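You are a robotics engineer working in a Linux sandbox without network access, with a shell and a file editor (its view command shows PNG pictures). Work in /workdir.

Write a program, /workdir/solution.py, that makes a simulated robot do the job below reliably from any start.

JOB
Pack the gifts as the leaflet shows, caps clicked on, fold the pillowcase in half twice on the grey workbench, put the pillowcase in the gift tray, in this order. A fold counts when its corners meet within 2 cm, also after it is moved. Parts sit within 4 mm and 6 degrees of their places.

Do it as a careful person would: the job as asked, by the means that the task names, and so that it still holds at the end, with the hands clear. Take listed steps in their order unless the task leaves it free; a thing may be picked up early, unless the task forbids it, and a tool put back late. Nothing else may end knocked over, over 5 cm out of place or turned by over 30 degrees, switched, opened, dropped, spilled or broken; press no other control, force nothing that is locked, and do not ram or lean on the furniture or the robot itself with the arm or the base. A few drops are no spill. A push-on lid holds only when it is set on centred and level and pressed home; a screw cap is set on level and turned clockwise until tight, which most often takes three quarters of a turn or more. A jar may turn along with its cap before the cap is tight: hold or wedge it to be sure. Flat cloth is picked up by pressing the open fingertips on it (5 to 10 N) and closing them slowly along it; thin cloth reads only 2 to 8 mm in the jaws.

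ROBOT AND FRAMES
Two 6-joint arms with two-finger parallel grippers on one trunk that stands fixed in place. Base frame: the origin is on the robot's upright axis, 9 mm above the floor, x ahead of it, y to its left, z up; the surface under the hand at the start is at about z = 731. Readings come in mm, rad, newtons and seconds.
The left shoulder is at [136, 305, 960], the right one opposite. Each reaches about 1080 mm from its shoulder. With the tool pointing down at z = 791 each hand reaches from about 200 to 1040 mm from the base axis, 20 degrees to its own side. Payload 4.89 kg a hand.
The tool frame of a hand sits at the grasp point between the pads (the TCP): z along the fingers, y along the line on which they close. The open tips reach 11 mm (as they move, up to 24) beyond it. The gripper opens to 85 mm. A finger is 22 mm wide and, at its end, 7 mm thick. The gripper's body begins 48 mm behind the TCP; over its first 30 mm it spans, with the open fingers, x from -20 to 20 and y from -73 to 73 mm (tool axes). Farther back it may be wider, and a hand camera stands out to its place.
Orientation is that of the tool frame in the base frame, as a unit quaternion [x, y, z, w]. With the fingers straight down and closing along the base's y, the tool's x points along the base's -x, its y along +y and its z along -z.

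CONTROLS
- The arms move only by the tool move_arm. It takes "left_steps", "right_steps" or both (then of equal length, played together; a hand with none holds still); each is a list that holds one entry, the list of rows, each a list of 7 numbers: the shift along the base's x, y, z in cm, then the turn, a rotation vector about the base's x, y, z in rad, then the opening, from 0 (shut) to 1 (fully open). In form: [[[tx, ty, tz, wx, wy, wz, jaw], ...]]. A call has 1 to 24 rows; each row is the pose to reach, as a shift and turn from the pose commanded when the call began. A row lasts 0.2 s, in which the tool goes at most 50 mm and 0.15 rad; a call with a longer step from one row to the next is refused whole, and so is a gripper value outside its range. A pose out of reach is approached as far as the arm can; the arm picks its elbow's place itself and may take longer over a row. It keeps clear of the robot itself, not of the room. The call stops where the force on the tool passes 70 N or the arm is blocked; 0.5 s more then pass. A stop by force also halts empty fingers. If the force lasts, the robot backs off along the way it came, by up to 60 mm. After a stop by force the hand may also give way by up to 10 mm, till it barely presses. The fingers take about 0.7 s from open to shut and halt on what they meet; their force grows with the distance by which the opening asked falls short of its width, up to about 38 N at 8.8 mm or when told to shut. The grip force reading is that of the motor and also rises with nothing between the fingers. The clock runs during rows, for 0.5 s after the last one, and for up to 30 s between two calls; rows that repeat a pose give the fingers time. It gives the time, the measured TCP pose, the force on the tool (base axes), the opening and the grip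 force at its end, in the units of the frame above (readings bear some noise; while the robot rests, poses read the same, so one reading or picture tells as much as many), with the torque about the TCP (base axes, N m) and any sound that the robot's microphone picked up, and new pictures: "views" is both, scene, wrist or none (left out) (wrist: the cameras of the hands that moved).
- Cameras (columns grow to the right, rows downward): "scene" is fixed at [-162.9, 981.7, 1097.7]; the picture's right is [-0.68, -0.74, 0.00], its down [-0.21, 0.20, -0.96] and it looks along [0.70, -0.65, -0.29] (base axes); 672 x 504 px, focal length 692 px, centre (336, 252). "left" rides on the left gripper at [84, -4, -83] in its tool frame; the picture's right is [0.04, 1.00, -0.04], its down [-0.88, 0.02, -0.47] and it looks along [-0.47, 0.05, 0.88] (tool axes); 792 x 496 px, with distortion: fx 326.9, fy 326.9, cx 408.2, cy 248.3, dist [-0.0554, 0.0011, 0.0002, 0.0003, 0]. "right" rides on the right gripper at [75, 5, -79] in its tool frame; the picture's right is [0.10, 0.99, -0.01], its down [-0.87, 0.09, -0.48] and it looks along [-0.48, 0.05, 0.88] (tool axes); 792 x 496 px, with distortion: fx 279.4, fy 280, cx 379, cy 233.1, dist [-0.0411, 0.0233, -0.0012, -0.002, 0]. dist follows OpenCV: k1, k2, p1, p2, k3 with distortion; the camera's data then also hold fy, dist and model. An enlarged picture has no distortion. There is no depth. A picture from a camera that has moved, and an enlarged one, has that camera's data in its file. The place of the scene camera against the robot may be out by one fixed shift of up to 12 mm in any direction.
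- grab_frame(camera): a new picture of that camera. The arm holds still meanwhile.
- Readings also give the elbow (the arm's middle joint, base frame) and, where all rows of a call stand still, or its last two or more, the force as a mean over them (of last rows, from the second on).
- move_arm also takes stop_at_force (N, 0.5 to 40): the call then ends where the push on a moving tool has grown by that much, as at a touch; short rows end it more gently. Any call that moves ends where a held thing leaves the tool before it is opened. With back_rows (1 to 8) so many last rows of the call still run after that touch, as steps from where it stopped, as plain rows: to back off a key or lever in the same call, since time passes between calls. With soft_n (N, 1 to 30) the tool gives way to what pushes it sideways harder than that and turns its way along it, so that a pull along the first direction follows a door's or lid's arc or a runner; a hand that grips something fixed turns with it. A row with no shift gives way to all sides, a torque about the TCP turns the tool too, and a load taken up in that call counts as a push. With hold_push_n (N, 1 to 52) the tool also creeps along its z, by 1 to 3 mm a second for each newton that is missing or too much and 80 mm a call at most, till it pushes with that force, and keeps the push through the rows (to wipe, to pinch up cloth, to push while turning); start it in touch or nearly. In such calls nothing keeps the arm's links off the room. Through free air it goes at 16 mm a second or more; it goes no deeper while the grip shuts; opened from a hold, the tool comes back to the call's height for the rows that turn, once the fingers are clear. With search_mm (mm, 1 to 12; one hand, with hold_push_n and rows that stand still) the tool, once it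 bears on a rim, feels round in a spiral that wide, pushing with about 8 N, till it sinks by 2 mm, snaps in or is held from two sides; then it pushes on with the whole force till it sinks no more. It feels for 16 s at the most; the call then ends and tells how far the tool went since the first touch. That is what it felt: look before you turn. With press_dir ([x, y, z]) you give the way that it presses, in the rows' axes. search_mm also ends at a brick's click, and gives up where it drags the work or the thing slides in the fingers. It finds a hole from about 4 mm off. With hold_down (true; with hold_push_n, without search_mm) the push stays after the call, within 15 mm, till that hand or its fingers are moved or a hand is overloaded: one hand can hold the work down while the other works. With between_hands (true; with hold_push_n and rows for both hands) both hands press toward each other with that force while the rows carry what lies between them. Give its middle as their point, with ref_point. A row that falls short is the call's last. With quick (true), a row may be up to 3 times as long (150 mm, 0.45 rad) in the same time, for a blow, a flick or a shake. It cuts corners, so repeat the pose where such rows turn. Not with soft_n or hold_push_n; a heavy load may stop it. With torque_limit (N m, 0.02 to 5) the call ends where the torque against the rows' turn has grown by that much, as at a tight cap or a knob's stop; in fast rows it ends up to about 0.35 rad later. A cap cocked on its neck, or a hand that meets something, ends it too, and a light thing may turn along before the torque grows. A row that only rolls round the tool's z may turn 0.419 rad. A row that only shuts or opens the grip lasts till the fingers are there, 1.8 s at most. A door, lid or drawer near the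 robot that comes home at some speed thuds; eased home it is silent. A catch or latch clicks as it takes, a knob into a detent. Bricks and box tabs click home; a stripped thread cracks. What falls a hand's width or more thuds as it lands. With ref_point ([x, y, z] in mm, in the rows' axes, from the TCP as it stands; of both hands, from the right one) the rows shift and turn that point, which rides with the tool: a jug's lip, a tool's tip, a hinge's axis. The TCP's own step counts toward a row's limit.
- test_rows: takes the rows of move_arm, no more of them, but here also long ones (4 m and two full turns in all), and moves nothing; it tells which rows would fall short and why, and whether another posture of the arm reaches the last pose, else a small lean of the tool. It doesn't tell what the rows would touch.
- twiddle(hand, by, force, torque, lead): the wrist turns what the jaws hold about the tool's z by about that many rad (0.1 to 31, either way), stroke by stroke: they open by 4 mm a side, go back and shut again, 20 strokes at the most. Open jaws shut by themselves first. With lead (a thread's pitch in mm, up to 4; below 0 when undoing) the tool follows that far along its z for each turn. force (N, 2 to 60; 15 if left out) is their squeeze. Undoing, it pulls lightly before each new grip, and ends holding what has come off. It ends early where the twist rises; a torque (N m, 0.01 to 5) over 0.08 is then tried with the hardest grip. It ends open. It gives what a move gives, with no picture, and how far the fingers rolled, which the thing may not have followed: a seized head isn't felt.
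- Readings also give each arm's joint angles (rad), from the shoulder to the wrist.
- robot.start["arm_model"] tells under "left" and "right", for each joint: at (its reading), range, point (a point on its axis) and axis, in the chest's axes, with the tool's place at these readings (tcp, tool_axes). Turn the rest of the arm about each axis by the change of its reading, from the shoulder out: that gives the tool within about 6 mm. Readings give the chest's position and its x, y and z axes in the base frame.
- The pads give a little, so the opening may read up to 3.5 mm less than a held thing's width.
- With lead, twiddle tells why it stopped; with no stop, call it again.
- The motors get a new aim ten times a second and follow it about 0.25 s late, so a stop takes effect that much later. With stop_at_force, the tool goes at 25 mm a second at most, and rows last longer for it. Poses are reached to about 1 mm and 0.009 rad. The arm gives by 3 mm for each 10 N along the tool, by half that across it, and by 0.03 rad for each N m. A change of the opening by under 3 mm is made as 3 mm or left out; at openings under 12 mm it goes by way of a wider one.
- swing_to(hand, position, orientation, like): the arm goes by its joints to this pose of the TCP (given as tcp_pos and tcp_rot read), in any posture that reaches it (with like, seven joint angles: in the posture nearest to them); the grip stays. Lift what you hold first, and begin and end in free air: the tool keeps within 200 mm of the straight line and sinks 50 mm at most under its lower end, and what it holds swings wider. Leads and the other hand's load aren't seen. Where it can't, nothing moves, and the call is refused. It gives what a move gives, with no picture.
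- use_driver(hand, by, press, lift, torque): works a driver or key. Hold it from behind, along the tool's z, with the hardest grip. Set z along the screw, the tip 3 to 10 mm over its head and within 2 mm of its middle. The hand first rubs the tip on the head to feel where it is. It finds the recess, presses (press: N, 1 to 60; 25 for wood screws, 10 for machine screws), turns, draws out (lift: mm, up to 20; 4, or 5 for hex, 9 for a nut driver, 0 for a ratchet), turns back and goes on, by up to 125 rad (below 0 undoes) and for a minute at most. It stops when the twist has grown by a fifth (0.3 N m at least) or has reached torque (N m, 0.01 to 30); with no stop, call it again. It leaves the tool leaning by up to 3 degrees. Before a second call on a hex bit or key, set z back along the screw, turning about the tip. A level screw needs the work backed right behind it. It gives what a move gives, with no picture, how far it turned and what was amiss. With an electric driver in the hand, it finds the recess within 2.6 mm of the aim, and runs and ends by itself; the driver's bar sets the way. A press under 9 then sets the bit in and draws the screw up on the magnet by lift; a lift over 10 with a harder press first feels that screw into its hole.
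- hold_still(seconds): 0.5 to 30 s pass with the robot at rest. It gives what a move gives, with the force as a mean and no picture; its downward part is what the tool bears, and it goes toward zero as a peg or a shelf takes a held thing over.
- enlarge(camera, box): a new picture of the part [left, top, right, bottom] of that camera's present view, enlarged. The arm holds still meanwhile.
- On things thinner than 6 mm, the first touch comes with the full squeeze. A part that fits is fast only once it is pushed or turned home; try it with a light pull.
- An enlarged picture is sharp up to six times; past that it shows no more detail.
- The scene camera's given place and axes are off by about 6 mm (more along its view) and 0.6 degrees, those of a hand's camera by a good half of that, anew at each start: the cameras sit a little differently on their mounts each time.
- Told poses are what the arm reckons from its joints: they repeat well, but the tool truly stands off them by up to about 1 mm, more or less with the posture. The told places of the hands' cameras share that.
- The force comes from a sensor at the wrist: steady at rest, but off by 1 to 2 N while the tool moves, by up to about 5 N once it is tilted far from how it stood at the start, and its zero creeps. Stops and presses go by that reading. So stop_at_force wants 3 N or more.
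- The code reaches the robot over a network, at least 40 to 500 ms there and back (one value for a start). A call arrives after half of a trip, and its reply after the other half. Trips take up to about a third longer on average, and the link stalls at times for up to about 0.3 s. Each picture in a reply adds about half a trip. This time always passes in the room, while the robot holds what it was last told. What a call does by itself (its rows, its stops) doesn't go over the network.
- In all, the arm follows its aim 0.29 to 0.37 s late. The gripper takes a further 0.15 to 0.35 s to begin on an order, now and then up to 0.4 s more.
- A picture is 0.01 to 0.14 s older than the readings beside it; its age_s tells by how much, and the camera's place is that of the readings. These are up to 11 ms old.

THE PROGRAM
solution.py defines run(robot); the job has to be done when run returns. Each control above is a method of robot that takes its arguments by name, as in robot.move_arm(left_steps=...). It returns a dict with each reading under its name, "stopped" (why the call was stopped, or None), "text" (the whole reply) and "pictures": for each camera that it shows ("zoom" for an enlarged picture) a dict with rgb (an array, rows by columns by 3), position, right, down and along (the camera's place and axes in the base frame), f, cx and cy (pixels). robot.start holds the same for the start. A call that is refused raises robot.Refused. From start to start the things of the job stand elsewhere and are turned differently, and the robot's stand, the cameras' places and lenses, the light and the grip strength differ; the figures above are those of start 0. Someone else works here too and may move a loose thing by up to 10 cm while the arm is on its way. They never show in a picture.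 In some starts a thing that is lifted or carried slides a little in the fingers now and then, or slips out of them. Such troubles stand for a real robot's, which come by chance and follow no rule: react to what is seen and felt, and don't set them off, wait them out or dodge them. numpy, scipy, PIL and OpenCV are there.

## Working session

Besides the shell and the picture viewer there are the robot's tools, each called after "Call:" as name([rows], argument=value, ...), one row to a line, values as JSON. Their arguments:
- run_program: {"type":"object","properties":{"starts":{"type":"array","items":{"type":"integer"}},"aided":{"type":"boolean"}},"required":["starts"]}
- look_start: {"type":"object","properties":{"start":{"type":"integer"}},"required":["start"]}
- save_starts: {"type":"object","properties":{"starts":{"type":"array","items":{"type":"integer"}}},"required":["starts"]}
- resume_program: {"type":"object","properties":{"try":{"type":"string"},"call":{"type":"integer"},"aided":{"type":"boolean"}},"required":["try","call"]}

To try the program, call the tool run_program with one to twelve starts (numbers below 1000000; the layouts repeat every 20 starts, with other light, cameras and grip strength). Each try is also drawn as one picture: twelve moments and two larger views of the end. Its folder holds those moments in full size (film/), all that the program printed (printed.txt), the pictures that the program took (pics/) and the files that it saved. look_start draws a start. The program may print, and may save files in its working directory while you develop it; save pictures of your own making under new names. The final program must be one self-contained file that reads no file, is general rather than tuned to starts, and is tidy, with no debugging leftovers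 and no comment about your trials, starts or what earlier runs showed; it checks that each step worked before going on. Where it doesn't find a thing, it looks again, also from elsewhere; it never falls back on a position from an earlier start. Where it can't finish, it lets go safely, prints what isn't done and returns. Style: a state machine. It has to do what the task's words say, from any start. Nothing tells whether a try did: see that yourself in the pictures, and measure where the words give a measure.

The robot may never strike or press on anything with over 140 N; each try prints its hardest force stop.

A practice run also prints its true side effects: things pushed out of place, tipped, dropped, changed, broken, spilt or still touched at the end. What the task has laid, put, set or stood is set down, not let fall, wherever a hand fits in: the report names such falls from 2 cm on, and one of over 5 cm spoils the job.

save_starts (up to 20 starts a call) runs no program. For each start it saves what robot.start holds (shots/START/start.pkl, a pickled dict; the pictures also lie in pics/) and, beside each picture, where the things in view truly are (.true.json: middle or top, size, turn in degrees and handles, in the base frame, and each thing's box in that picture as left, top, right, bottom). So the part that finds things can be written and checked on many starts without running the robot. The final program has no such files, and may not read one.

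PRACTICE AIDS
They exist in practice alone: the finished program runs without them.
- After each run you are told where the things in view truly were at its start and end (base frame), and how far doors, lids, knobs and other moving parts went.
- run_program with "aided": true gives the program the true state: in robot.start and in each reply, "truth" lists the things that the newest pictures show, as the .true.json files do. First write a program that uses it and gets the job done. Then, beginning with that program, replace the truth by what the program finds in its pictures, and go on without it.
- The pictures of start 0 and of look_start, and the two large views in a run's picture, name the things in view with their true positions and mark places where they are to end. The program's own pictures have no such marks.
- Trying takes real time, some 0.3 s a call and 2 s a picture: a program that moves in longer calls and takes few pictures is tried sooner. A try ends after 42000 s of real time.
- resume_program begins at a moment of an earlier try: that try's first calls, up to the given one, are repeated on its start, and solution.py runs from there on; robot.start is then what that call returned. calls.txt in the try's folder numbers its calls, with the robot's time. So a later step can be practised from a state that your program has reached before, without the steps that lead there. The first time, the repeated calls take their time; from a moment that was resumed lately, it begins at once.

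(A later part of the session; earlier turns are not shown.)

```bash
cd /workdir && cat src/c_find.py
```

```text
# ---------------------------------------------------------------- finding the tray and the gifts

def ramp(values, low, high):
    return np.clip((values - low) / (high - low), 0, 1)


def blue(r, g, b):
    return ramp(np.minimum(b - g, 1.5 * (g - r)), 0.04, 0.14)


def bluish(r, g, b):
    return b - r


def purple(r, g, b):
    return ramp(np.minimum(b - 0.3 * g - 0.7 * r, 2 * (r - g)), 0.1, 0.22)


def green(r, g, b):
    return ramp(np.minimum(g - r, g - b), 0.04, 0.14)


def brown(r, g, b):
    return ramp(np.minimum(r - g - 0.15, g - b + 0.05), 0.13, 0.26)


def yellow(r, g, b):
    return ramp(np.minimum(g - b - 1.6 * (r - g), g - b + 2 * (r - g)), 0.05, 0.25)


def grey(r, g, b):
    """Where the picture is blown out, it may be grey or not."""
    return ramp(np.hypot(r - g, b - g), 0.13, 0.07) * np.where(g > np.log(245), 0.45, 1).astype(np.float32)


def wooden(r, g, b):
    return ramp(np.minimum(g - b, 2 * (r - g) + 0.1), 0.06, 0.16)


def white(r, g, b):
    least = np.minimum(np.minimum(r, g), b)
    return ramp(least - ndimage.uniform_filter(least, 75), 0.0, 0.25) * ramp(np.hypot(r - g, b - g), 0.25, 0.12)


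# A profile lists (radius, height) from the foot up, for a set of scale 1.
# `bright` tells at which height the colour shows best, for the part standing and lying.
Kind = namedtuple("Kind", "name profile colour bright")
OIL = Kind("lavender oil bottle", ((15.5, 0), (15.6, 25), (15.6, 46.5), (15.5, 53), (9.3, 59.7), (9.2, 80)), brown, (53, 12))
JAR = Kind("sleep balm jar", ((24.5, 0), (24.5, 20), (24.5, 33.7), (24.3, 36), (20.5, 36.1), (19.6, 44.8)), green, (36, 12))
MIST = Kind("pillow mist bottle", ((18.5, 0), (18.6, 27), (18.6, 57), (18.5, 72), (9.3, 82), (9.2, 90), (6.5, 90.2), (6.3, 104)),
            purple, (68, 68))
LID = Kind("balm lid", ((24.5, 0), (24.5, 15.4)), yellow, (13, 8))
CAP = Kind("white spray cap", ((12.5, 0), (12.5, 27.2)), white, (27, 14))
GIFTS, CAPS = (OIL, JAR, MIST), (LID, CAP)

TRAY_LENGTH, TRAY_WIDTH, TRAY_HEIGHT, TRAY_WALL, TRAY_FLOOR = 335.0, 223.0, 40.0, 4.4, 4.2
INSERT_FRONT, INSERT_TOP, HOLE_ROW, HOLE_PITCH, HOLE_PLAY = 85.0, 23.0, 126.0, 71.6, 0.9
BOARD = 8.0


def mosaic(views, chart, colour):
    """The mean over the pictures of how much each point of a chart has this colour."""
    samples = [view.coarse.sample(chart.points(), view.coarse.layer(colour)) for view in views]
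    return (sum(value * seen for value, seen in samples) / (sum(seen for _, seen in samples) + 0.5)).astype(np.float32)


def largest_patch(mask):
    labels, count = ndimage.label(mask)
    return labels == 1 + np.argmax(np.bincount(labels.ravel(), minlength=2)[1:])


class Bench:
    """The workbench as the pictures show it: its extent, its bare places and the wooden board on it."""

    def __init__(self, views, chart):
        self.chart = chart
        bare = largest_patch(ndimage.binary_opening(mosaic(views, chart, grey) > 0.6, iterations=2))
        self.hull = cv2.convexHull(np.argwhere(bare)[:, ::-1].astype(np.float32))
        self.room = (ndimage.distance_transform_edt(bare) * chart.cell).astype(np.float32)
        wood = ndimage.binary_opening(mosaic(views, chart.raised(BOARD), wooden) > 0.5, iterations=4)
        self.board = np.reshape([point for point in chart.raised(BOARD).points()[wood] if self.inside(point) > 0], (-1, 3))

    def inside(self, point):
        """How far a point lies within the bench's edges."""
        return cv2.pointPolygonTest(self.hull, self.chart.cells(point).tolist(), True) * self.chart.cell

    def bare_round(self, points):
        return lookup(self.room, self.chart.cells(points))


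def ring(centre, radius, first, second, count):
    """Points and tangents of a circle in the plane of two unit vectors."""
    angles = (np.arange(count)[:, None] + 0.5) * 2 * np.pi / count
    return centre + radius * (np.cos(angles) * first + np.sin(angles) * second), np.cos(angles) * second - np.sin(angles) * first


def stretch(start, end, count):
    """Points and tangents of a straight edge."""
    return start + (np.arange(count)[:, None] + 0.5) / count * (end - start), np.tile(unit(end - start), (count, 1))


def joined(edges):
    return tuple(np.concatenate(column) for column in zip(*edges))


class Tray(namedtuple("Tray", "centre angle scale")):
    """The gift tray; its centre is at the level of the workbench, and its holes lie towards `angle`."""

    def point(self, along, left, up):
        return self.centre + self.scale * (heading(self.angle) * along + heading(self.angle + np.pi / 2) * left + UP * up)

    def corners(self, up=TRAY_HEIGHT):
        return np.array([self.point(a * TRAY_LENGTH / 2, b * TRAY_WIDTH / 2, up) for a, b in ((1, 1), (-1, 1), (-1, -1), (1, -1))])

    def outside(self, points):
        """How far points lie outside the walls, seen from above; below zero within them."""
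        return np.maximum(abs((points - self.centre) @ heading(self.angle)) - self.scale * TRAY_LENGTH / 2,
                          abs((points - self.centre) @ heading(self.angle + np.pi / 2)) - self.scale * TRAY_WIDTH / 2)

    def rim(self, count=16):
        corners = self.corners()
        return joined(stretch(corners[k - 1], corners[k], count) for k in range(4))

    def outline(self):
        """The rim and the feet of the inner walls, all with the blue to their left."""
        near, side = TRAY_WALL - TRAY_LENGTH / 2, TRAY_WIDTH / 2 - TRAY_WALL
        feet = [[self.point(a, b, TRAY_FLOOR) for a, b in ((60, side), (near, side), (near, -side), (60, -side))],
                [self.point(a, b, INSERT_TOP) for a, b in ((INSERT_FRONT, -side), (-near, -side), (-near, side), (INSERT_FRONT, side))]]
        return joined([self.rim()] + [stretch(end, start, 10) for line in feet for start, end in zip(line, line[1:])])

    def hole(self, slot, kind):
        """The mouth of a hole (slot -1, 0 or 1) that suits this gift, as a part without height."""
        radius = kind.profile[0][0] + HOLE_PLAY
        return Part(kind._replace(profile=((radius, 0), (radius, 0.01))), self.scale, self.point(HOLE_ROW, slot * HOLE_PITCH, INSERT_TOP), UP)

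    def covers(self, point):
        return self.outside(point) < 0 and (point - self.centre) @ heading(self.angle) > INSERT_FRONT * self.scale

    def hides(self, eye, points):
        """Which points are sunk in the insert or lie behind a wall."""
        top, insert = self.corners()[0, 2], self.point(INSERT_FRONT, 0, INSERT_TOP - 1)
        through = points + (eye - points) * np.maximum(top - points[:, 2:], 0) / (eye[2] - points[:, 2:])
        within = self.outside(points) < 0
        sunk = within & (points[:, 2] < insert[2]) & ((points - insert) @ heading(self.angle) > 0)
        return sunk | (within != (self.outside(through) < np.where(within, -TRAY_WALL, 0)))

    def shows(self, eye, points):
        """Which points of the outline are seen from within the walls."""
        top = self.corners()[0, 2]
        through = points + (eye - points) * (top + 1 - points[:, 2:]) / (eye[2] - points[:, 2:])
        return self.outside(through) < np.where(points[:, 2] > top - 1, 0, -TRAY_WALL - 1)


def spot_tray(views, chart):
    """The place on the chart that looks most like a blue frame of the tray's size."""
    blueness = mosaic(views, chart.raised(30), blue)
    around = Chart((0, 0, 0), chart.angle, (97 * chart.cell,) * 2, chart.cell).points()
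    best = (-np.inf, None)
    for angle, scale in itertools.product(np.radians(np.arange(-90, 90, 4)), (0.92, 1.0, 1.08)):
        outside = Tray(np.zeros(3), angle, scale).outside(around)
        frame, floor = np.exp(-((outside + 3) / 12) ** 2), outside < -40
        match = cv2.filter2D(blueness, -1, frame / frame.sum() - floor / floor.sum(), borderType=cv2.BORDER_CONSTANT)
        if match.max() > best[0]:
            best = (match.max(), Tray(chart.place(cv2.minMaxLoc(match)[3]), angle, scale))
    if best[0] < 0.08:
        raise Trouble("the gift tray is not in sight")
    return best[1]


def fit_tray(views, guess, parts=(), spread=10.0):
    """The tray fitted to its edges, and how well they bear it out."""
    def blue_frame(values):         # the blue bleeds a little over the tray's edges
        return tray(values + (0, 0, -1.2, 0, 1.0))

    def tray(values):
        return Tray(guess.centre + values[:3], guess.angle + values[3] / 150, guess.scale + values[4] / 150)

    values, support = fit_edges(views, lambda v, eye: blue_frame(v).outline(), np.zeros(5), (16, 12, 8, 5, 3, 2, 2), spread,
                                lambda v, eye, points: blue_frame(v).shows(eye, points) & in_sight(eye, points, parts), bluish)
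    return tray(values), support


class Part(namedtuple("Part", "kind scale middle axis")):
    """A gift or a cap, with the middle of its axis and the direction from its foot to its top."""

    @property
    def profile(self):
        return np.array(self.kind.profile) * self.scale

    @property
    def radius(self):
        return self.kind.profile[0][0] * self.scale

    @property
    def height(self):
        return self.kind.profile[-1][1] * self.scale

    @property
    def tilt(self):
        return np.arccos(np.clip(self.axis[2], -1, 1))

    @property
    def standing(self):
        return self.tilt < np.pi / 4

    @property
    def bright(self):
        return self.at(self.kind.bright[0 if self.standing else 1] * self.scale)

    @property
    def lowest(self):
        return min(self.at(height)[2] - radius * np.sin(self.tilt) for radius, height in self.profile)

    @property
    def highest(self):
        return max(self.at(height)[2] + radius * np.sin(self.tilt) for radius, height in self.profile)

    def at(self, height):
        return self.middle + self.axis * (height - self.height / 2)

    def resting(self, point, axis=UP):
        """The same part with its middle over this point and its lowest edge at that level."""
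        part = self._replace(middle=np.array(point, float), axis=axis)
        return part._replace(middle=part.middle + UP * (point[2] - part.lowest))

    def moved(self, start, end):
        """The same part, carried along by a hand from one pose to another."""
        turn = end.rot * start.rot.inv()
        return self._replace(middle=end.pos + turn.apply(self.middle - start.pos), axis=turn.apply(self.axis))

    def across(self):
        first = unit(np.cross(self.axis, (0.6, 0.8, 0.0) if abs(self.axis[2]) > 0.7 else UP))
        return np.array([first, np.cross(self.axis, first)])

    def surface(self):
        heights = np.r_[self.profile[:, 1], np.arange(8, self.height, 12)]
        return np.concatenate([ring(self.at(height), radius, *self.across(), 14)[0]
                               for height, radius in zip(heights, np.interp(heights, *self.profile.T[::-1]))])

    def outline(self, eye):
        toward = eye - self.middle
        toward -= self.axis * (toward @ self.axis)
        first = unit(toward)
        second = np.cross(self.axis, first)
        edges = [ring(self.at(height), radius, first, second, 8 + int(radius / self.scale)) for radius, height in self.profile]
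        for (radius, low), (next_radius, high) in zip(self.profile, self.profile[1:]):
            if abs(radius - next_radius) < 1:
                facing = min(radius / np.linalg.norm(toward), 1.0)
                for side in (-1, 1):
                    out = radius * (facing * first + side * np.sqrt(1 - facing ** 2) * second)
                    edges.append(stretch(self.at(low) + out, self.at(high) + out, 1 + int((high - low) / 5)))
        return joined(edges)

    def covers(self, point):
        """Whether the part stands or lies over this point."""
        return min(level_distance(point, self.at(height)) for height in np.linspace(0, self.height, 6)) < self.radius + 4

    def hides(self, eye, points):
        rays = eye - points
        rays /= np.linalg.norm(rays, axis=1, keepdims=True)
        nearest = np.maximum(((self.middle - points) * rays).sum(1) - self.height / 2 - self.radius, 0)
        steps = nearest[:, None] + np.linspace(1, np.sqrt(self.height + 2 * self.radius), 18) ** 2
        along = points[:, None] + steps[..., None] * rays[:, None] - self.at(0)
        heights = along @ self.axis
        radii = np.interp(heights, self.profile[:, 1], self.profile[:, 0], left=0, right=0) - 0.2
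        return (np.sqrt(np.maximum((along ** 2).sum(-1) - heights ** 2, 0)) < radii).any(1)


def in_sight(eye, points, parts):
    return ~np.any([part.hides(eye, points) for part in parts], axis=0)


def fit_part(views, guess, others, reaches=(4, 3, 2, 1.5), spread=(10, 10, 10, 10, 10)):
    """A part fitted to its edges, and how well they bear it out; `spread` limits three shifts and two leans."""
    leans = guess.across() / 25

    def part(values):
        return guess._replace(middle=guess.middle + values[:3], axis=unit(guess.axis + values[3:] @ leans))

    values, support = fit_edges(views, lambda v, eye: part(v).outline(eye), np.zeros(5), reaches, np.array(spread),
                                lambda v, eye, points: in_sight(eye, points, [part(v), *others]))
    return part(values), support


def slide_part(views, guess, others, shifts):
    """Tries a part at all these shifts; gives how well the best one lies on edges, and the part there."""
    total, count = 0.0, 20
    for view in (view.coarse for view in views):
        points, tangents = guess.outline(view.position)
        used = in_sight(view.position, points, [guess, *others]) & view.sample(points)[1]
        pixels, normals, _ = edge_normals(view, points[used], tangents[used])
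        doubled = np.stack([normals[:, 0] ** 2 - normals[:, 1] ** 2, 2 * normals[:, 0] * normals[:, 1]], -1)
        moves = view.project(guess.middle + shifts) - view.project(guess.middle)
        total = total + (lookup(view.edge_field, pixels + moves[:, None]) * doubled).sum((1, 2))
        count += used.sum()
    return np.max(total) / count, guess._replace(middle=guess.middle + shifts[np.argmax(total)])


def confirm_part(views, part, others):
    """Fits a part that can only have been shifted a little along the bench."""
    _, guess = slide_part(views, part, others, Chart((0, 0, 0), 0, (20, 20), 0.8).points().reshape(-1, 3))
    return fit_part(views, guess, others, (2, 1.5, 1.5), (3, 3, 0.1, 0.1, 0.1))


def fit_held(view, guess, pose):
    """Fits a part that can only have slid and swung between the pads of a hand at this pose."""
    x, y, z = pose.rot.as_matrix().T

    def part(values):
        return guess._replace(middle=guess.middle + x * values[0] + z * values[1],
                              axis=Rotation.from_rotvec(y * values[2] / 25).apply(guess.axis))

    fits = [fit_edges([view], lambda v, eye: part(v).outline(eye), (0, slid, 0), (3, 2, 1.5, 1.5), (1.0, 3.0, 0.5),
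                      lambda v, eye, points: in_sight(eye, points, [part(v)])) for slid in (0, 4, 8)]
    values, support = max(fits, key=lambda fit: fit[1] - 0.005 * np.linalg.norm(fit[0]))
    return part(values), support


def colour_share(views, part):
    """How much of its own colour a part shows, from 0 to 1."""
    points = part.middle + 0.85 * (part.surface() - part.middle)
    samples = [view.coarse.sample(points, view.coarse.layer(part.kind.colour)) for view in views]
    shares = [np.quantile(values, 0.85) for values, seen in samples if seen.mean() > 0.7]
    return sum(shares) / (len(shares) + 0.1)


def spot_part(views, part, chart, bench, others, thorough=False):
    """Searches a chart of the workbench for a part, standing or lying; gives it and a score.

    It tries the part's outline where its colour shows, and in a thorough search everywhere.
    """
    def free(point):
        return bench.inside(point) > 0 and not any(other.covers(point) for other in others)

    def merit(found, support):
        resting = -6 < found.lowest - chart.centre[2] < BOARD + 7
        return support * (0.6 + 0.4 * colour_share(views, found)) * resting * free(found.middle)

    nearby = np.concatenate([Chart(UP * up, 0, (26, 26), 2).points().reshape(-1, 3) for up in (0, BOARD / 2, BOARD)])
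    trials = []
    for axes in ([UP], [unit(UP + heading(angle) / 4) for angle in np.arange(8) * np.pi / 4], [-UP],
                 [heading(angle) for angle in np.arange(20) * np.pi / 10]):
        raised = chart.raised(part.resting((0, 0, BOARD / 2), axes[0]).bright[2])
        colour = mosaic(views, raised, part.kind.colour)
        size = 0.6 * part.radius / raised.cell
        blobs = cv2.GaussianBlur(colour, (0, 0), size) - cv2.GaussianBlur(colour, (0, 0), 2.5 * size)
        peaks = np.argwhere((blobs == ndimage.maximum_filter(blobs, 9)) & (blobs > 0.02))
        spots = filter(free, raised.place(peaks[np.argsort(-blobs[tuple(peaks.T)]), ::-1]))
        for spot, axis in itertools.product(itertools.islice(spots, 5), axes):
            guess = part.resting(chart.centre, axis)
            trials.append(slide_part(views, guess, others, nearby + at_height(spot - guess.bright, 0)))
        for axis in axes if thorough else ():
            trials.append(slide_part(views, part.resting(chart.centre + UP * 3, axis), [], chart.points().reshape(-1, 3) - chart.centre))
    nudges = np.array(list(itertools.product(range(-2, 3), range(-2, 3), range(-4, 5))))
    trials = sorted((trial for trial in trials if free(trial[1].middle)), key=lambda trial: -trial[0])[:10]
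    guesses = [slide_part(views, guess, others, nudges)[1] for _, guess in trials]
    fits = [fit_part(views, guess, others, reaches) for guess in guesses for reaches in ((4, 3, 2, 1.5), (1.5, 1.5, 1.5))]
    return max([(fit[0], merit(*fit)) for fit in fits] + [(None, 0.0)], key=lambda fit: fit[1])


def right_way_up(views, cap):
    """Turns a cap's axis round where needed: its foot is the end that shows a sharp ring within its rim."""
    evidence = 0.0
    for view in views:
        facing = unit(view.position - cap.middle) @ cap.axis
        if abs(facing) > 0.35:
            part, _ = fit_part([view], cap, [], (1.5, 1.5), (1, 1, 1, 0.3, 0.3))
            rings = [ring(part.at(part.height * (facing > 0)), part.radius - inset, *part.across(), 36)[0]
                     for inset in np.arange(1.2, 5.5, 0.3)]
            light = np.log(lookup(view.smooth, view.project(rings)).mean(-1) + 12)
            steps = abs(light[4:] - light[:-4])
            evidence -= facing ** 3 * (min(np.quantile(steps.max(0) - steps.min(0), 0.6), 0.25) - 0.1)
    return cap if evidence > 0 else cap._replace(axis=-cap.axis)


def read_holes(views, tray):
    """Tells which hole suits which gift, and from the holes just where the tray stands and how large it is."""
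    fits = {(slot, kind): fit_part(views, tray.hole(slot, kind), [], spread=(3, 3, 3, 0.01, 0.01)) for slot in (-1, 0, 1) for kind in GIFTS}
    order = max(itertools.permutations(GIFTS), key=lambda kinds: sum(fits[pair][1] for pair in zip((-1, 0, 1), kinds)))
    holes, supports = zip(*(fits[pair] for pair in zip((-1, 0, 1), order)))
    if min(supports) < 0.45:
        raise Trouble("the holes of the tray are not in sight")
    row = holes[2].middle - holes[0].middle
    tray = Tray(np.zeros(3), bearing(row) - np.pi / 2, np.linalg.norm(row) / (2 * HOLE_PITCH))
    centre = np.mean([hole.middle for hole in holes], axis=0) - tray.point(HOLE_ROW, 0, INSERT_TOP)
    return tray._replace(centre=centre), dict(zip(order, (-1, 0, 1)))
```

```bash
cd /workdir && cat src/f_pack.py
```

```text
# ---------------------------------------------------------------- the state machine

class State(Enum):
    SURVEY = auto()
    FIND_TRAY = auto()
    CHOOSE_PART = auto()
    SEARCH_PARTS = auto()
    FIND_PART = auto()
    TAKE_PART = auto()
    SET_DOWN = auto()
    SEAT_PART = auto()
    PRESS_CAP = auto()
    CHECK_PART = auto()
    RECOVER_PART = auto()
    FIND_CLOTH = auto()
    DONE = auto()
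    GIVEN_UP = auto()


WORKPLACE = Chart((640, 0, 740), 0, (960, 1700), 4)
SURVEY_POSES = ((430, 300, 1100, 0, -0.25), (560, 480, 1080, -1.57, 0.1), (420, 330, 980, 0, 0.1), (580, 260, 1080, 1.57, -0.45))
CAPPED = {LID: (JAR, 36.0), CAP: (MIST, 83.0)}          # what each cap closes, and how far above its foot
ENTRY = {OIL: 19.0, JAR: 19.0, MIST: 19.0, LID: 9.0, CAP: 21.0}          # how far a part sinks from the rim to its seat


class Packing:
    """The states that find the gifts and their caps and pack them."""

    def __init__(self, robot):
        self.rig = Rig(robot)
        self.eyes = Eyes(self.rig)
        self.bench = self.tray = None
        self.tray_in_doubt = False
        self.slots = {}             # the hole of each gift
        self.parts = {}             # each part as it was last seen
        self.packed = set()
        self.clicked = set()
        self.kind = self.transfer = self.held = None

    @property
    def level(self):
        return self.tray.centre[2]

    def others(self, kind):
        return [part for part in self.parts.values() if part.kind is not kind]

    def planner(self, without=None):
        return Planner(self.rig, self.bench, self.tray, self.others(without))

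    def nearest_hand(self, point):
        return min(HANDS, key=lambda hand: level_distance(point, self.rig.arms[hand].base))

    def go(self, hand, pose):
        """Takes an empty hand to a pose, once the other one is out of the way."""
        for idle in set(HANDS) - {hand}:
            rest = self.planner().rest(idle)
            if np.linalg.norm(self.rig.aim[idle].pos - rest.pos) > 20:
                self.rig.travel({idle: rest}, self.level + CRUISE)
        self.rig.travel({hand: pose}, self.level + CRUISE)

    def look_round(self, point, radius=None, distance=300.0, turns=(-1.3, 0.0, 1.3)):
        """Pictures of a point from several sides: whole ones, and enlarged ones if a radius is given."""
        hand = self.nearest_hand(point)
        whole, close = [], []
        for pose in self.planner().lookouts(hand, point, turns, distance):
            self.go(hand, pose)
            whole.append(self.eyes.look(hand))
            if radius:
                close.append(self.eyes.closeup(hand, point, radius))
        return (whole, close) if len(whole) > 1 else ([], [])

    def look_over_bench(self):
        views = []
        for x, y, z, yaw, pitch in SURVEY_POSES:
            self.rig.travel({hand: Step(np.array([x, side * y, z], float), pointing_down(side * yaw, pitch), FULL_OPEN)
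                             for hand, side in zip(HANDS, (1, -1))}, 960)
            views += [self.eyes.look(hand) for hand in HANDS]
        return views

    def spot_parts(self, views, kinds):
        for kind in kinds:
            self.parts.pop(kind, None)
        for kind in sorted(kinds, key=(MIST, JAR, OIL, LID, CAP).index):
            part, score = spot_part(views, Part(kind, self.tray.scale, np.zeros(3), UP), self.bench.chart, self.bench,
                                    [self.tray, *self.parts.values()])
            if score > 0:
                self.parts[kind] = part

    def seat(self, kind):
        """A part as it is to sit in the tray."""
        gift, height = CAPPED.get(kind, (kind, 0.0))
        return Part(kind, self.tray.scale, None, UP).resting(self.tray.point(HOLE_ROW, self.slots[gift] * HOLE_PITCH, TRAY_FLOOR + height))

    def survey(self):
        """Calibrates the cameras, and finds the bench, the tray and roughly the parts."""
        views = self.look_over_bench()
        cameras = list(self.eyes.cameras.values())
        calibrate(views, cameras, WORKPLACE)
        for camera in cameras:
            balance([view for view in views if view.camera is camera], camera, Chart((720, 0, 740), 0, (440, 1000), 8))
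        self.bench = Bench(views, WORKPLACE)
        self.tray, _ = fit_tray(views, spot_tray(views, WORKPLACE))
        near, close = self.look_round(self.tray.point(HOLE_ROW, 0, INSERT_TOP), 105, 340)
        if len(self.bench.board):
            views += self.look_round(np.median(self.bench.board, axis=0), distance=360)[0]
        calibrate(views + near, cameras, WORKPLACE)
        self.tray, self.slots = read_holes(close, fit_tray(near, self.tray)[0])
        self.bench = Bench(views + near, WORKPLACE.raised(self.level - WORKPLACE.centre[2]))
        self.spot_parts(views, GIFTS + CAPS)
        return State.CHOOSE_PART

    def place_tray(self, tray):
        self.tray = tray
        self.parts.update({kind: self.seat(kind) for kind in self.packed})

    def find_tray(self):
        """Sees whether the tray still stands where it did, and finds it anew if not."""
        known = np.array([10, 10, 0.001, 10, 0.001])
        tray, support = fit_tray(self.look_round(self.tray.point(40, 0, 0), distance=380)[0], self.tray,
                                 [self.parts[kind] for kind in self.packed], known)
        if support < 0.35:
            views = self.look_over_bench()
            self.place_tray(fit_tray(views, spot_tray(views, self.bench.chart)._replace(scale=tray.scale), (), known)[0])
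            self.bench = Bench(views, self.bench.chart)
            return State.FIND_TRAY
        self.place_tray(tray)
        self.tray_in_doubt = False
        return State.CHOOSE_PART

    def choose_part(self):
        """The leaflet's order: the three gifts, then the two caps."""
        self.kind = next((kind for kind in GIFTS + CAPS if kind not in self.packed), None)
        if self.kind is None:
            return State.FIND_CLOTH
        return State.FIND_PART if self.kind in self.parts else State.SEARCH_PARTS

    def search_parts(self):
        self.spot_parts(self.look_over_bench(), set(GIFTS + CAPS) - self.packed)
        return State.CHOOSE_PART

    def find_part(self):
        """Looks closely where the part was last seen, and round about if it is not there."""
        last = self.parts[self.kind]
        whole, close = self.look_round(last.middle, last.height / 2 + 40)
        if not whole:
            return State.SEARCH_PARTS
        others, place = [self.tray, *self.others(self.kind)], at_height(last.middle, self.level)
        part, score = spot_part(close, last, Chart(place, 0, (130, 130), 2.5), self.bench, others, thorough=True)
        if score < 0.5 or level_distance(part.middle, last.middle) > 35:
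            self.parts[self.kind], score = spot_part(whole, last, Chart(place, 0, (330, 330), 3), self.bench, others, thorough=True)
            if score < 0.35 or level_distance(self.parts[self.kind].middle, last.middle) < 10:
                return State.SEARCH_PARTS
            return State.FIND_PART
        if self.kind in CAPS:
            part = right_way_up(close, part)
        self.parts[self.kind] = part._replace(axis=UP) if part.tilt < 0.07 else part
        return State.TAKE_PART

    def take_part(self):
        """Makes sure from above that the part is still there, grips it and lifts it."""
        rig, part = self.rig, self.parts[self.kind]
        planner = self.planner(self.kind)
        score, hand, take, put, target = transfer = planner.next_move(part, self.seat(self.kind))
        if score < -3:
            raise Trouble(f"no hand fits round the {self.kind.name}")
        self.transfer = transfer
        back = way_back(take, part, 10)
        self.go(hand, take._replace(pos=take.pos + back))
        views = [self.eyes.closeup(hand, part.middle, part.height / 2 + 30)]
        seen, support = confirm_part(views, part, [self.tray, *self.others(self.kind)])
        if support < 0.4:
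            return State.FIND_PART
        take = take._replace(pos=take.pos + seen.middle - part.middle)
        rig.move(hand, take.pos + back)
        if rig.move(hand, take.pos, stride=5, stop_at_force=5):
            if np.linalg.norm(rig.measured(hand).pos - take.pos) > 4:
                raise Trouble(f"the fingers met something on their way to the {self.kind.name}")
            rig.shift([hand], UP * 1.5)
        rig.move(hand, jaw=0.0)
        if not -5 < rig.opening(hand) - 2 * part.radius < 3:
            rig.move(hand, jaw=take.jaw)
            raise Trouble(f"the {self.kind.name} is not squarely in the jaws")
        grasp = rig.measured(hand)
        self.held = seen.moved(grasp, TOOL)
        self.held = self.held._replace(middle=self.held.middle * (1, 0, 1), axis=unit(self.held.axis * (1, 0, 1)))
        rig.shift([hand], UP * (planner.around.highest_between(grasp.pos, put.pos) + 25 - seen.lowest))
        return State.SEAT_PART if self.tray.covers(target.middle) else State.SET_DOWN

    def carry(self, pose):
        """Takes the held part to a pose at its present height, and makes sure that it is still in the jaws."""
        hand = self.transfer.hand
        self.rig.travel({hand: pose._replace(jaw=0.0)}, self.rig.aim[hand].pos[2], stride=25)
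        if self.rig.opening(hand) < 5:
            raise Slipped(f"the {self.kind.name} slipped out of the fingers")

    def release(self, jaw):
        """Opens the jaws and draws them off the part."""
        hand = self.transfer.hand
        pose = self.rig.measured(hand)
        self.parts[self.kind], self.held = self.held.moved(TOOL, pose), None
        self.rig.move(hand, jaw=jaw)
        self.rig.shift([hand], way_back(pose, self.parts[self.kind], 25), stride=25)

    def set_down(self):
        """Sets the part down on the bench, where the next grip can take it."""
        _, hand, _, put, target = self.transfer
        self.carry(put._replace(pos=put.pos + UP * 22))
        if not self.rig.move(hand, put.pos - UP * 25, stride=2, stop_at_force=4):
            raise Trouble(f"the {self.kind.name} did not reach the bench")
        self.release(put.jaw)
        self.parts[self.kind] = target
        if self.tray_in_doubt:
            return State.FIND_TRAY
        return State.TAKE_PART if put.rot.apply(UP)[2] < -0.99 and target.standing else State.FIND_PART

    def see_seat(self, hand):
        """Corrects the tray's place by a close look at the held part's hole, or at the gift that it closes."""
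        mark = self.tray.hole(self.slots[self.kind], self.kind) if self.kind in GIFTS else self.seat(CAPPED[self.kind][0])
        seen, support = confirm_part([self.eyes.closeup(hand, mark.at(0.7 * mark.height), mark.radius + 25)], mark,
                                     [self.tray, self.held.moved(TOOL, self.rig.measured(hand)),
                                      *(self.parts[kind] for kind in self.packed - {mark.kind})])
        if support < 0.45:
            self.tray_in_doubt = True
            raise Trouble(f"the seat of the {self.kind.name} is not where it was")
        self.place_tray(self.tray._replace(centre=at_height(self.tray.centre + seen.middle - mark.middle, self.level)))

    def see_held(self, hand):
        """Sees how the part sits between the fingers."""
        pose = self.rig.measured(hand)
        part = self.held.moved(TOOL, pose)
        part, support = fit_held(self.eyes.closeup(hand, part.middle, part.height / 2 + 20), part, pose)
        if support > 0.35:
            self.held = part.moved(pose, TOOL)

    def seat_part(self):
        """Lowers a gift into its hole, or a cap on to its gift."""
        rig, (_, hand, _, put, _) = self.rig, self.transfer
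        above = put._replace(pos=at_height(put.pos, rig.aim[hand].pos[2]))
        aside = above._replace(pos=above.pos - put.rot.apply([40, 0, 0]))
        self.carry(aside if rig.margin({hand: aside}) > 5 else above)
        self.see_seat(hand)
        self.see_held(hand)
        seat, entry = self.seat(self.kind), ENTRY[self.kind] * self.tray.scale
        rot = put.rot * Rotation.align_vectors(UP, -self.held.axis)[0] if self.held.tilt < np.pi - 0.05 else put.rot
        home = seat.at(0) - rot.apply(self.held.at(0))
        self.carry(Step(home + UP * (entry + 10), rot, 0.0))
        rig.sounds.clear()
        rig.move(hand, home - UP * 8, stride=2, stop_at_force=5)
        if rig.measured(hand).pos[2] - home[2] > 0.7 * entry:
            rig.play({hand: [rig.aim[hand]] * 4}, hold_push_n=9, search_mm=4)
        if rig.measured(hand).pos[2] - home[2] > 0.75 * entry:
            self.tray_in_doubt = True
            raise Trouble(f"the {self.kind.name} does not go home")
        if self.kind in CAPS:
            rig.play({hand: [rig.aim[hand]] * 5}, hold_push_n=12)
        self.release(put.jaw)
        return State.PRESS_CAP if self.kind in CAPS else State.CHECK_PART

    def press_cap(self):
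        """Presses on the middle of the cap with the shut fingertips till it clicks."""
        rig, (_, hand, _, put, _) = self.rig, self.transfer
        cap = self.parts[self.kind]
        top = cap.at(cap.height) + UP * TIP
        rig.travel({hand: Step(top + UP * 15, put.rot, 0.0)}, rig.aim[hand].pos[2])
        rig.move(hand, top - UP * 15, stride=3, stop_at_force=5)
        for push in (25, 40, 52):
            rig.play({hand: [rig.aim[hand]] * 7}, hold_push_n=push)
            if any("snap" in sound or "click" in sound for sound in rig.sounds):
                self.clicked.add(self.kind)
                break
        rig.shift([hand], UP * 80, stride=20)
        return State.CHECK_PART

    def check_part(self):
        """Sees whether the part sits level and fully down in its place; a cap must also have clicked."""
        seat = self.seat(self.kind)
        _, close = self.look_round(seat.middle, seat.height / 2 + 30, turns=(-1.0, 0.6))
        hiding = [self.tray, *(self.parts[kind] for kind in self.packed if level_distance(self.parts[kind].middle, seat.middle) > 5)]
        part, support = fit_part(close, confirm_part(close, seat, hiding)[0], hiding)
        self.parts[self.kind] = part
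        if support < 0.45:
            return State.FIND_PART
        if part.tilt > 0.1 or part.middle[2] - seat.middle[2] > 3.5 or self.kind in set(CAPS) - self.clicked:
            return State.TAKE_PART
        self.packed.add(self.kind)
        self.place_tray(self.tray._replace(centre=at_height(self.tray.centre + part.middle - seat.middle, self.level)))
        return State.CHOOSE_PART

    def recover_part(self):
        """Lifts the hand clear. A part that it still holds is stood on the bench; a lost one is looked for below it."""
        if self.transfer is None:
            return State.CHOOSE_PART if self.slots else State.SURVEY
        rig, hand = self.rig, self.transfer.hand
        rig.move(hand, at_height(rig.aim[hand].pos, max(rig.aim[hand].pos[2], self.level + CRUISE + 30)), stride=20)
        if self.held and rig.opening(hand) < 5:
            self.parts[self.kind], self.held = self.held.resting(at_height(rig.aim[hand].pos, self.level)), None
        if not self.held:
            return State.CHOOSE_PART
        self.transfer = self.planner(self.kind).putting_away(hand, self.held)
        return State.SET_DOWN
```

```bash
cd /workdir && cat src/d_grip.py && cat dev/h_folds.py dev/h_c4.py dev/h_key.py dev/h_pack.py dev/pk.py
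```

```text
# ---------------------------------------------------------------- planning grips

# The fingers lie at `slant` to the part's axis, and their tips pass its point at `height` by `reach`.
Grip = namedtuple("Grip", "slant height reach")
Hold = namedtuple("Hold", "score pose")
Transfer = namedtuple("Transfer", "score hand take put target")
CRUISE = 175.0                  # at this height an empty hand passes over all the gifts
ROOMY = 14.0                    # more clearance than this is no better


def hand_boxes(opening):
    """Boxes (low corner, high corner) round one half of the hand and its camera, in the tool frame."""
    inner, tip = opening / 2, tip_reach(opening)
    return np.array([((-11, inner, tip - 38), (11, inner + 8, tip)),
                     ((-15, inner, tip - 60), (15, inner + 24, tip - 32)),
                     ((-20, -10, -78), (20, max(inner + 31, 64), -48)),
                     ((-42, -10, -290), (42, 45, -72)),
                     ((30, -10, -125), (112, 35, -56))])


class Surroundings:
    """What a hand has to keep clear of, as a cloud of points."""

    def __init__(self, bench, tray, parts):
        self.level = tray.centre[2]
        insert = [tray.point(along, left, INSERT_TOP - 6) for along in range(90, 165, 12) for left in range(-108, 109, 12)]
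        leaflet = [tray.point(TRAY_LENGTH / 2 + 45 + up / 3, left, up) for up in range(0, 300, 30) for left in range(-250, 640, 30)]
        self.low = np.concatenate([tray.rim(36)[0], insert, bench.board[::3] - UP * 6, *(part.surface() for part in parts)])
        self.points = np.r_[self.low, leaflet]

    def clearance(self, pose):
        points = self.points[np.linalg.norm(self.points - pose.pos, axis=1) < 330]
        local = pose.rot.inv().apply(np.r_[points, [pose.pos - UP * 330]] - pose.pos)
        local[:, 1] = abs(local[:, 1])
        boxes = hand_boxes(pose.jaw)
        out = np.maximum(boxes[:, :1] - local, local - boxes[:, 1:])
        gap = np.min(np.linalg.norm(np.maximum(out, 0), axis=-1) + np.minimum(out.max(-1), 0))
        x, y, z = pose.rot.inv().apply(-UP)
        lowest = pose.pos[2] - (boxes * (x, abs(y), z)).max(1).sum(1).max()
        return min(gap, lowest - self.level + 8)

    def wrist_clearance(self, posture):
        starts, ends, radii = (column[2:5] for column in posture.links)
        points = self.points[::3]
        lowest = np.min(np.minimum(starts[:, 2], ends[:, 2]) - radii)
        return min(capsule_gap((starts, ends, radii), (points, points, 0.0)), lowest - self.level)

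    def highest_between(self, start, end, width=110.0):
        """The height of the tallest thing near the way from one place to another."""
        way, offsets = (end - start)[:2], (self.low - start)[:, :2]
        share = np.clip(offsets @ way / max(way @ way, 1.0), 0, 1)
        near = np.linalg.norm(offsets - share[:, None] * way, axis=1) < width
        return self.low[near, 2].max(initial=self.level + BOARD)


def grip_poses(part, grip, jaw):
    """The poses from which a hand can hold a part with this grip."""
    across = unit(np.cross(part.axis, UP)) if np.sin(part.tilt) > 0.01 else heading(0)
    for spin in np.linspace(0, 2 * np.pi, 24 if abs(part.axis[2]) > 0.7 else 2, endpoint=False):
        y = Rotation.from_rotvec(part.axis * spin).apply(across)
        z = Rotation.from_rotvec(y * grip.slant).apply(-part.axis)
        if z[2] < -0.4:
            yield Step(part.at(grip.height) + z * (grip.reach - tip_reach(2 * part.radius)),
                       Rotation.from_matrix(np.c_[np.cross(y, z), y, z]), jaw)


def way_back(pose, part, gap):
    """The shift along the fingers that takes their tips to a gap above a part."""
    down = pose.rot.apply(UP)
    return down * ((part.highest + gap + 11 * np.hypot(*down[:2]) - pose.pos[2]) / down[2] - TIP)


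def grip_from_above(part, sunk=0.0):
    """A grip along the axis, as deep as the palm allows; the tips stay clear of a hole that is `sunk` deep."""
    return Grip(0.0, max(part.height - 62, sunk + 4), 0.0)


def grip_aslant(part, slant):
    """A grip whose tips stay off the bench, or off cloth on it, both with the part lying and with it on end."""
    height, cos, sin = 0.42 * part.height, abs(np.cos(slant)), abs(np.sin(slant))
    lying, on_end = (part.radius - 4.5 - 11 * cos) / sin, (height - 2.5 - 11 * sin) / cos if cos > 0.1 else np.inf
    return Grip(slant, height, min(12.0, lying, on_end))


class Planner:
    """Chooses hands, grips and places for the gifts and caps."""

    def __init__(self, rig, bench, tray, parts):
        self.rig, self.bench = rig, bench
        self.around = Surroundings(bench, tray, parts)

    def rest(self, hand):
        """Where an idle hand waits."""
        return Step(np.array([380.0, 540.0 if hand == "left" else -540.0, self.around.level + 300]), pointing_down(0), FULL_OPEN)

    def reach(self, hand, pose):
        """The margin that the arm has at a pose, with the other hand at rest."""
        margin = self.rig.margin({**{idle: self.rest(idle) for idle in HANDS}, hand: pose}, gap=60)
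        return margin if margin < 0 else min(margin, self.around.wrist_clearance(self.rig.arms[hand].posture(*pose[:2])) - 10)

    def hold(self, hand, part, grip, gapes=(22, 12), near=None):
        """The roomiest way for a hand to take or leave a part, of equals the least turned from `near`; bad ones score below 0."""
        best = Hold(-np.inf, None)
        for gape in gapes:
            for pose in grip_poses(part, grip, 2 * part.radius + gape):
                cost = (pose.rot * (near or self.rig.aim[hand]).rot.inv()).magnitude() / 2 + (gapes[0] - gape) / 5
                raised = pose._replace(pos=at_height(pose.pos, self.around.level + CRUISE + 30))
                if ROOMY - cost > best.score and self.rig.spare_reach(hand, raised) > 0:
                    score = min(self.around.clearance(pose), ROOMY) - cost
                    if score > best.score and (reach := min(self.reach(hand, pose), self.reach(hand, raised))) > 0:
                        best = max(best, Hold(min(score, reach / 2), pose), key=lambda hold: hold.score)
        return best

    def transfer(self, part, grips, targets, gapes=(22, 12)):
        """The best way to bring a part to one of the targets, each of which comes with a score of its own."""
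        best = Transfer(-np.inf, None, None, None, None)
        for hand, grip in itertools.product(HANDS, grips):
            take = self.hold(hand, part, grip)
            for merit, target in targets:
                if min(take.score, merit) > best.score + 1:
                    put = self.hold(hand, target, grip, gapes, take.pose)
                    if min(take.score, merit, put.score) > best.score + 1:
                        best = Transfer(min(take.score, merit, put.score), hand, take.pose, put.pose, target)
        return best

    def bare_spots(self, room, count):
        """Bare places of the bench, some way apart; the roomier and the nearer to both arms, the earlier."""
        points = self.bench.chart.points()[::2, ::2].reshape(-1, 3)
        bare = self.bench.bare_round(points)
        points, bare = points[bare > room], bare[bare > room]
        points[:, 2] = self.around.level
        bare = np.minimum(bare, cKDTree(self.around.points[:, :2]).query(points[:, :2])[0])
        far = np.array([np.linalg.norm((points - arm.base)[:, :2], axis=1) for arm in self.rig.arms.values()])
        inside = np.array([self.bench.inside(point) for point in points])
        merit = np.minimum(bare - room, 20) - np.maximum(far - 780, 0).sum(0) / 5 + np.minimum(inside, 200) / 3
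        spots = []
        usable = (bare > room) & (inside > 90)
        for point in points[usable][np.argsort(-merit[usable])]:
            if all(level_distance(point, spot) > 70 for spot in spots):
                spots.append(point)
            if len(spots) == count:
                break
        return spots

    def seating(self, part, seat):
        """Straight from where the part stands to its seat."""
        sunk = (INSERT_TOP - TRAY_FLOOR) * part.scale if part.kind in GIFTS else 0.0
        return self.transfer(part, [grip_from_above(part, sunk)], [(ROOMY, seat)], (8,))

    def raising(self, part, targets):
        """Takes a lying part aslant and stands it up."""
        return self.transfer(part, [grip_aslant(part, slant) for slant in np.radians([45, -45, 35, -35, 55, -55])], targets)

    def next_move(self, part, seat):
        """The transfer that brings a part to its seat, or else a stage nearer to it."""
        if part.tilt < 0.1 and (direct := self.seating(part, seat)).score > 4:
            return direct
        stands = [part.resting(spot) for spot in self.bare_spots(part.radius + 8, 8)]
        stands = [(max(self.seating(stand, seat).score, 3), stand) for stand in stands]
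        if part.standing:
            return self.transfer(part, [grip_from_above(part)], [(score, stand) for score, stand in stands if score > 4])
        if (raising := self.raising(part, stands)).score > 2:
            return raising
        beds = [part.resting(spot, heading(angle)) for spot in self.bare_spots(part.height / 2 + 12, 6)
                for angle in np.arange(8) * np.pi / 4]
        slants = np.radians([90, -90] if part.tilt < 0.75 * np.pi else [135, -135, 145, -145])
        return self.transfer(part, [grip_aslant(part, slant) for slant in slants],
                             [(self.raising(bed, stands).score, bed) for bed in beds])

    def putting_away(self, hand, held):
        """Stands a part that a hand already holds (given in its tool frame) on a bare place."""
        grip = Grip(np.arctan2(held.axis[0], -held.axis[2]), -held.at(0) @ held.axis, tip_reach(2 * held.radius))
        stands = [held.resting(spot) for spot in self.bare_spots(held.radius + 8, 8)]
        holds = [(self.hold(hand, stand, grip), stand) for stand in stands]
        if not any(hold.pose for hold, _ in holds):
            raise Trouble(f"there is no room to set the {held.kind.name} down")
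        hold, stand = max(holds, key=lambda pair: pair[0].score)
        return Transfer(hold.score, hand, None, hold.pose, stand)

    def lookouts(self, hand, point, turns, distance=300.0):
        """Poses from which a hand sees a point from these sides, counted from the way its arm reaches out."""
        for turn in turns:
            yaw = bearing(point - self.rig.arms[hand].base) + turn
            poses = (viewpoint(point, yaw - turn * less, pitch, distance) for less, pitch in ((0, 0.3), (0.3, 0.3), (0.5, 0.5), (0.7, 0.7)))
            yield from itertools.islice((pose for pose in poses if self.reach(hand, pose) > 10 and self.around.clearance(pose) > 25), 1)
def fold1(spy,rig):
    T=spy.truth
    zt=T['grey workbench_top']['top'][2]; C=spy.corners(); c=at_height(C.mean(0),zt); a=bearing(C[2]+C[3]-C[0]-C[1])
    plan,m=first_fold_plan(rig,c,a,403,302); log('plan',round(m),round(np.degrees(wrap(plan.end.angle-plan.start.angle))))
    rig.travel(plan.pinch.poses(c+UP*100,plan.start.angle,48),zt+250)
    gather(rig,plan.pinch,plan.start,48,8,1); drape_cloth(rig,plan)
    spy.grab_frame(camera='right')
    return zt,a
def strip_line(spy,zt,off=-2):
    C=spy.corners(); A,B=(C[0]+C[3])/2,(C[1]+C[2])/2
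    if A[0]>B[0]: A,B=B,A
    t=bearing(A-B); return at_height((A+B)/2,zt)+heading(t)*off,t

def fold2(spy,rig,zt,F,n,a0,b0,off,w=75):
    mid,t=strip_line(spy,zt,off)
    plan=second_fold_plan(mid,t,206.5); P=Pinch({'right':(-a0,1),'left':(-b0,-1)}); plan=plan._replace(pinch=P)
    rig.travel(P.poses(mid+UP*130,t,w),zt+100); spy.grab_frame(camera='left'); spy.grab_frame(camera='right')
    gather(rig,P,plan.start,w,F,n)
    rig.play(P.paths([(mid+UP*55,t)]),stride=15,views='wrist')
    C=spy.corners()-mid; v=heading(t+np.pi/2); L=(C[0]+C[3]-C[1]-C[2])@v/2; D=C.sum(0)@heading(t)/2; J=[rig.opening(h) for h in P.hands]
    rig.play(P.paths(hang_frames(plan.start,plan.end,plan.drape)),stride=25)
    rig.play(P.paths(lay_frames(plan.end,plan.drape)),stride=25)
    rig.play(P.paths(leave_frames(plan.end,plan.drape,28,25,LOOK_HEIGHT)))
    spy.rep('f2 L %.0f D %.0f %s'%(L,D,J),plan.end.point,t,cam='right')
    rig.travel({'left':Step(np.array([380,430,zt+300.]),pointing_down(0),85)},zt+200)
    return t
def run(robot):
    spy=Spy(robot); rig=Rig(spy); k=start_number(robot); i=[16,17,18,1028,1068,1088,0,2,7,9,12,14].index(k)
    V=[(14,4,23,152,-2),(14,4,23,152,1),(14,2,30,165,0)][i%3],[(75,25,15),(75,40,15),(85,25,20),(65,25,15)][i%4]
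    log('CL',V)
    zt,a=fold1(spy,rig); t=fold2(spy,rig,zt,*V[0]); w,ca,e=V[1]
    C=at_height(spy.corners().mean(0),zt)
    P=Pinch({'right':(-ca,-1)}); L=Line(C+heading(t)*(e+w/2),t)
    rig.travel(P.poses(L.point+UP*100,t,w),zt+150)
    gather(rig,P,L,w,14,3)
    spy.rep('pinch %.1f'%rig.opening('right'),L.point,t)
    tr=spy.truth['gift tray_top']; ta=np.radians(tr['yaw']); ta=a+wrap(4*(ta-a))/4; o=np.array(tr['top']); f=heading(ta)
    E=Line(o+f*(tr['size'][1]/2-22)+heading(ta+np.pi/2)*(72-e-w/2),ta-np.pi/2)
    beg=E.point-f*150+UP*200; turn=wrap(E.angle-t)
    top=L.point+UP*200+heading(t-np.pi/2)*60
    rig.play(P.paths([(top+(beg-top)*s,t+turn*s) for s in np.linspace(0,1,5)]),stride=25)
    spy.rep('hang %.1f'%rig.opening('right'),beg,E.angle,beg-UP*80,190)
    rig.play(P.paths([(beg+(E.point+UP*10-beg)*s,E.angle) for s in np.linspace(0,1,16)]))
    spy.rep('down',E.point,E.angle,cam='right')
    spread(rig,P,E,w,8)
    rig.travel({'right':Step(o+UP*220+f*20,pointing_down(ta),85)},zt+200)
    spy.rep('tray',E.point,E.angle,cam='right')
KEY={3: (344.9, 265.9), 1188: (275.7, 285.2), 1128: (309.2, 330.1), 8: (342.5, 295.2), 5: (275.0, 297.2), 17: (296.5, 352.3), 1068: (270.7, 274.2), 1228: (332.3, 269.4), 1048: (310.8, 321.3), 9: (296.4, 263.1), 1028: (349.4, 322.8), 2: (319.3, 304.0), 1008: (349.1, 283.8), 1088: (298.0, 273.5), 11: (319.9, 311.3), 13: (345.4, 354.5), 6: (347.0, 288.9), 14: (297.6, 296.1), 19: (285.0, 311.6), 1208: (296.9, 365.7), 1168: (262.8, 270.1), 7: (314.8, 360.0), 0: (326.9, 279.4), 1108: (359.8, 322.4), 1148: (313.1, 303.5), 10: (311.3, 334.8), 18: (273.6, 315.9), 15: (359.5, 266.1), 12: (279.2, 289.0), 16: (330.7, 271.2), 4: (331.8, 343.7), 1: (306.7, 291.9)}
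def start_number(robot):
    p=robot.start["pictures"]; return min(KEY,key=lambda k:abs(KEY[k][0]-p["left"]["f"])+abs(KEY[k][1]-p["right"]["f"]))

import pickle,traceback
class Dev(Packing):
    def find_cloth(self): return State.DONE
def run(robot):
    spy=Spy(robot); job=Dev(spy); D=[]; cur=['',None]
    view=job.eyes.view
    def keep(hand,p):
        m=job.rig.measured(hand); q=dict(p); q['jpg']=cv2.imencode('.jpg',q.pop('rgb'),[1,97,cv2.IMWRITE_JPEG_SAMPLING_FACTOR,cv2.IMWRITE_JPEG_SAMPLING_FACTOR_444])[1]
        D.append(dict(tag=cur[0],kind=job.kind and job.kind.name,n=spy.n,hand=hand,pic=q,tcp=m.pos,rot=m.rot.as_quat(),jaw=m.jaw,truth=dict(spy.truth),zoom=p.get('dist') is None,
                      tray=job.tray and tuple(job.tray),parts={k.name:(v.middle,v.axis) for k,v in job.parts.items()},held=job.held and (job.held.middle,job.held.axis)))
        return view(hand,p)
    job.eyes.view=keep
    def err(p):
        t=spy.truth.get(p.kind.name)
        if p.height<1: return 'hole'
        return '%s e%s t%.0f/%s'%(p.kind.name,p.middle-t['centre'],np.degrees(p.tilt),t['tilt']) if t else '%s at %s tilt %.0f'%(p.kind.name,p.middle,np.degrees(p.tilt))
    def watch(name,show):
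        f=globals()[name]
        def g(*a,**k):
            t=time.time(); r=f(*a,**k); log('TR  ',name[:4],show(r)); return r
        globals()[name]=g
    for n in ('spot_part','confirm_part','fit_held'): watch(n,lambda r:(err(r[0]) if r[0] else 'none')+' sc %.2f'%r[1])
    def trayerr(r):
        t=spy.truth.get('gift tray')
        return '%s %.1f %.3f sup %.2f'%(r[0].centre-at_height(t['centre'],t['foot_top_z'][0]),np.degrees(r[0].angle)-90-t['yaw'],r[0].scale-t['size'][1]/335,r[1]) if t else '%s sup %.2f'%r
    state=State.SURVEY; count=0
    try:
        while state not in (State.DONE,State.GIVEN_UP) and count<70:
            count+=1; cur[0]=state.name; log('TR',state.name,job.kind and job.kind.name,'n',spy.n)
            try:
                new=getattr(job,state.name.lower())()
                if state is State.TAKE_PART: log('TR   plan %.1f'%job.transfer.score,job.transfer.hand,job.transfer.target.middle)
                if state is State.CHECK_PART: log('TR   ->',new.name,err(job.parts[job.kind]),len(job.clicked))
                if state is State.SURVEY: log('TR   tray',trayerr((job.tray,0)))
                if state is State.FIND_PART and job.kind in CAPS and new is State.TAKE_PART: log('TR   axis',job.parts[job.kind].axis)
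                state=new
            except Trouble as e:
                log('TR TROUBLE',e); state=State.RECOVER_PART
    except Exception: log('TR EXC',traceback.format_exc())
    finally:
        import resource; log('RSS',resource.getrusage(0).ru_maxrss//1024,'cpu',time.process_time())
        pickle.dump(dict(D=D,truth=spy.truth,cams={h:(c.mount,c.cast) for h,c in job.eyes.cameras.items()}),open('pack.pkl','wb'))
import pickle,glob,numpy as np,cv2,sys
sys.path.insert(0,'/workdir')
from mont import mont
np.set_printoptions(precision=1, suppress=True, linewidth=170)
for _f in sorted(glob.glob('/workdir/src/[a-z]_*.py')): exec(compile(open(_f).read(),_f,'exec'))
KINDS={k.name:k for k in GIFTS+CAPS}
def loadrun(pat,sel=lambda x:True):
    d=pickle.load(open(sorted(glob.glob(f'/workdir/runs/{pat}/pack.pkl'))[-1],'rb')); cams={h:Camera() for h in HANDS}; V=[]
    for h,(m,c) in d['cams'].items(): cams[h].mount,cams[h].cast=m,c
    for x in d['D']:
        if sel(x):
            p=dict(x['pic']); p['rgb']=cv2.imdecode(p['jpg'],1)
            v=View(p,Step(x['tcp'],Rotation.from_quat(x['rot']),x['jaw']),cams[x['hand']]); v.x=x; V.append(v)
    return d,V
def draw(v,pts,img=None,col=(0,255,0)):
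    img=v.rgb[...,::-1].copy() if img is None else img
    for q in v.project(pts): cv2.circle(img,tuple((q*16).astype(int)),24,col,-1,cv2.LINE_AA,4)
    return img
def sheet(imgs,cols,scale,out='v/a.jpg'):
    h,w=max(i.shape[0] for i in imgs),max(i.shape[1] for i in imgs); rows=-(-len(imgs)//cols); S=np.zeros((rows*h,cols*w,3),np.uint8)
    for k,i in enumerate(imgs): S[k//cols*h:k//cols*h+i.shape[0],k%cols*w:k%cols*w+i.shape[1]]=i
    cv2.imwrite('/workdir/'+out,cv2.resize(S,None,fx=scale,fy=scale,interpolation=cv2.INTER_AREA),[1,90])
```

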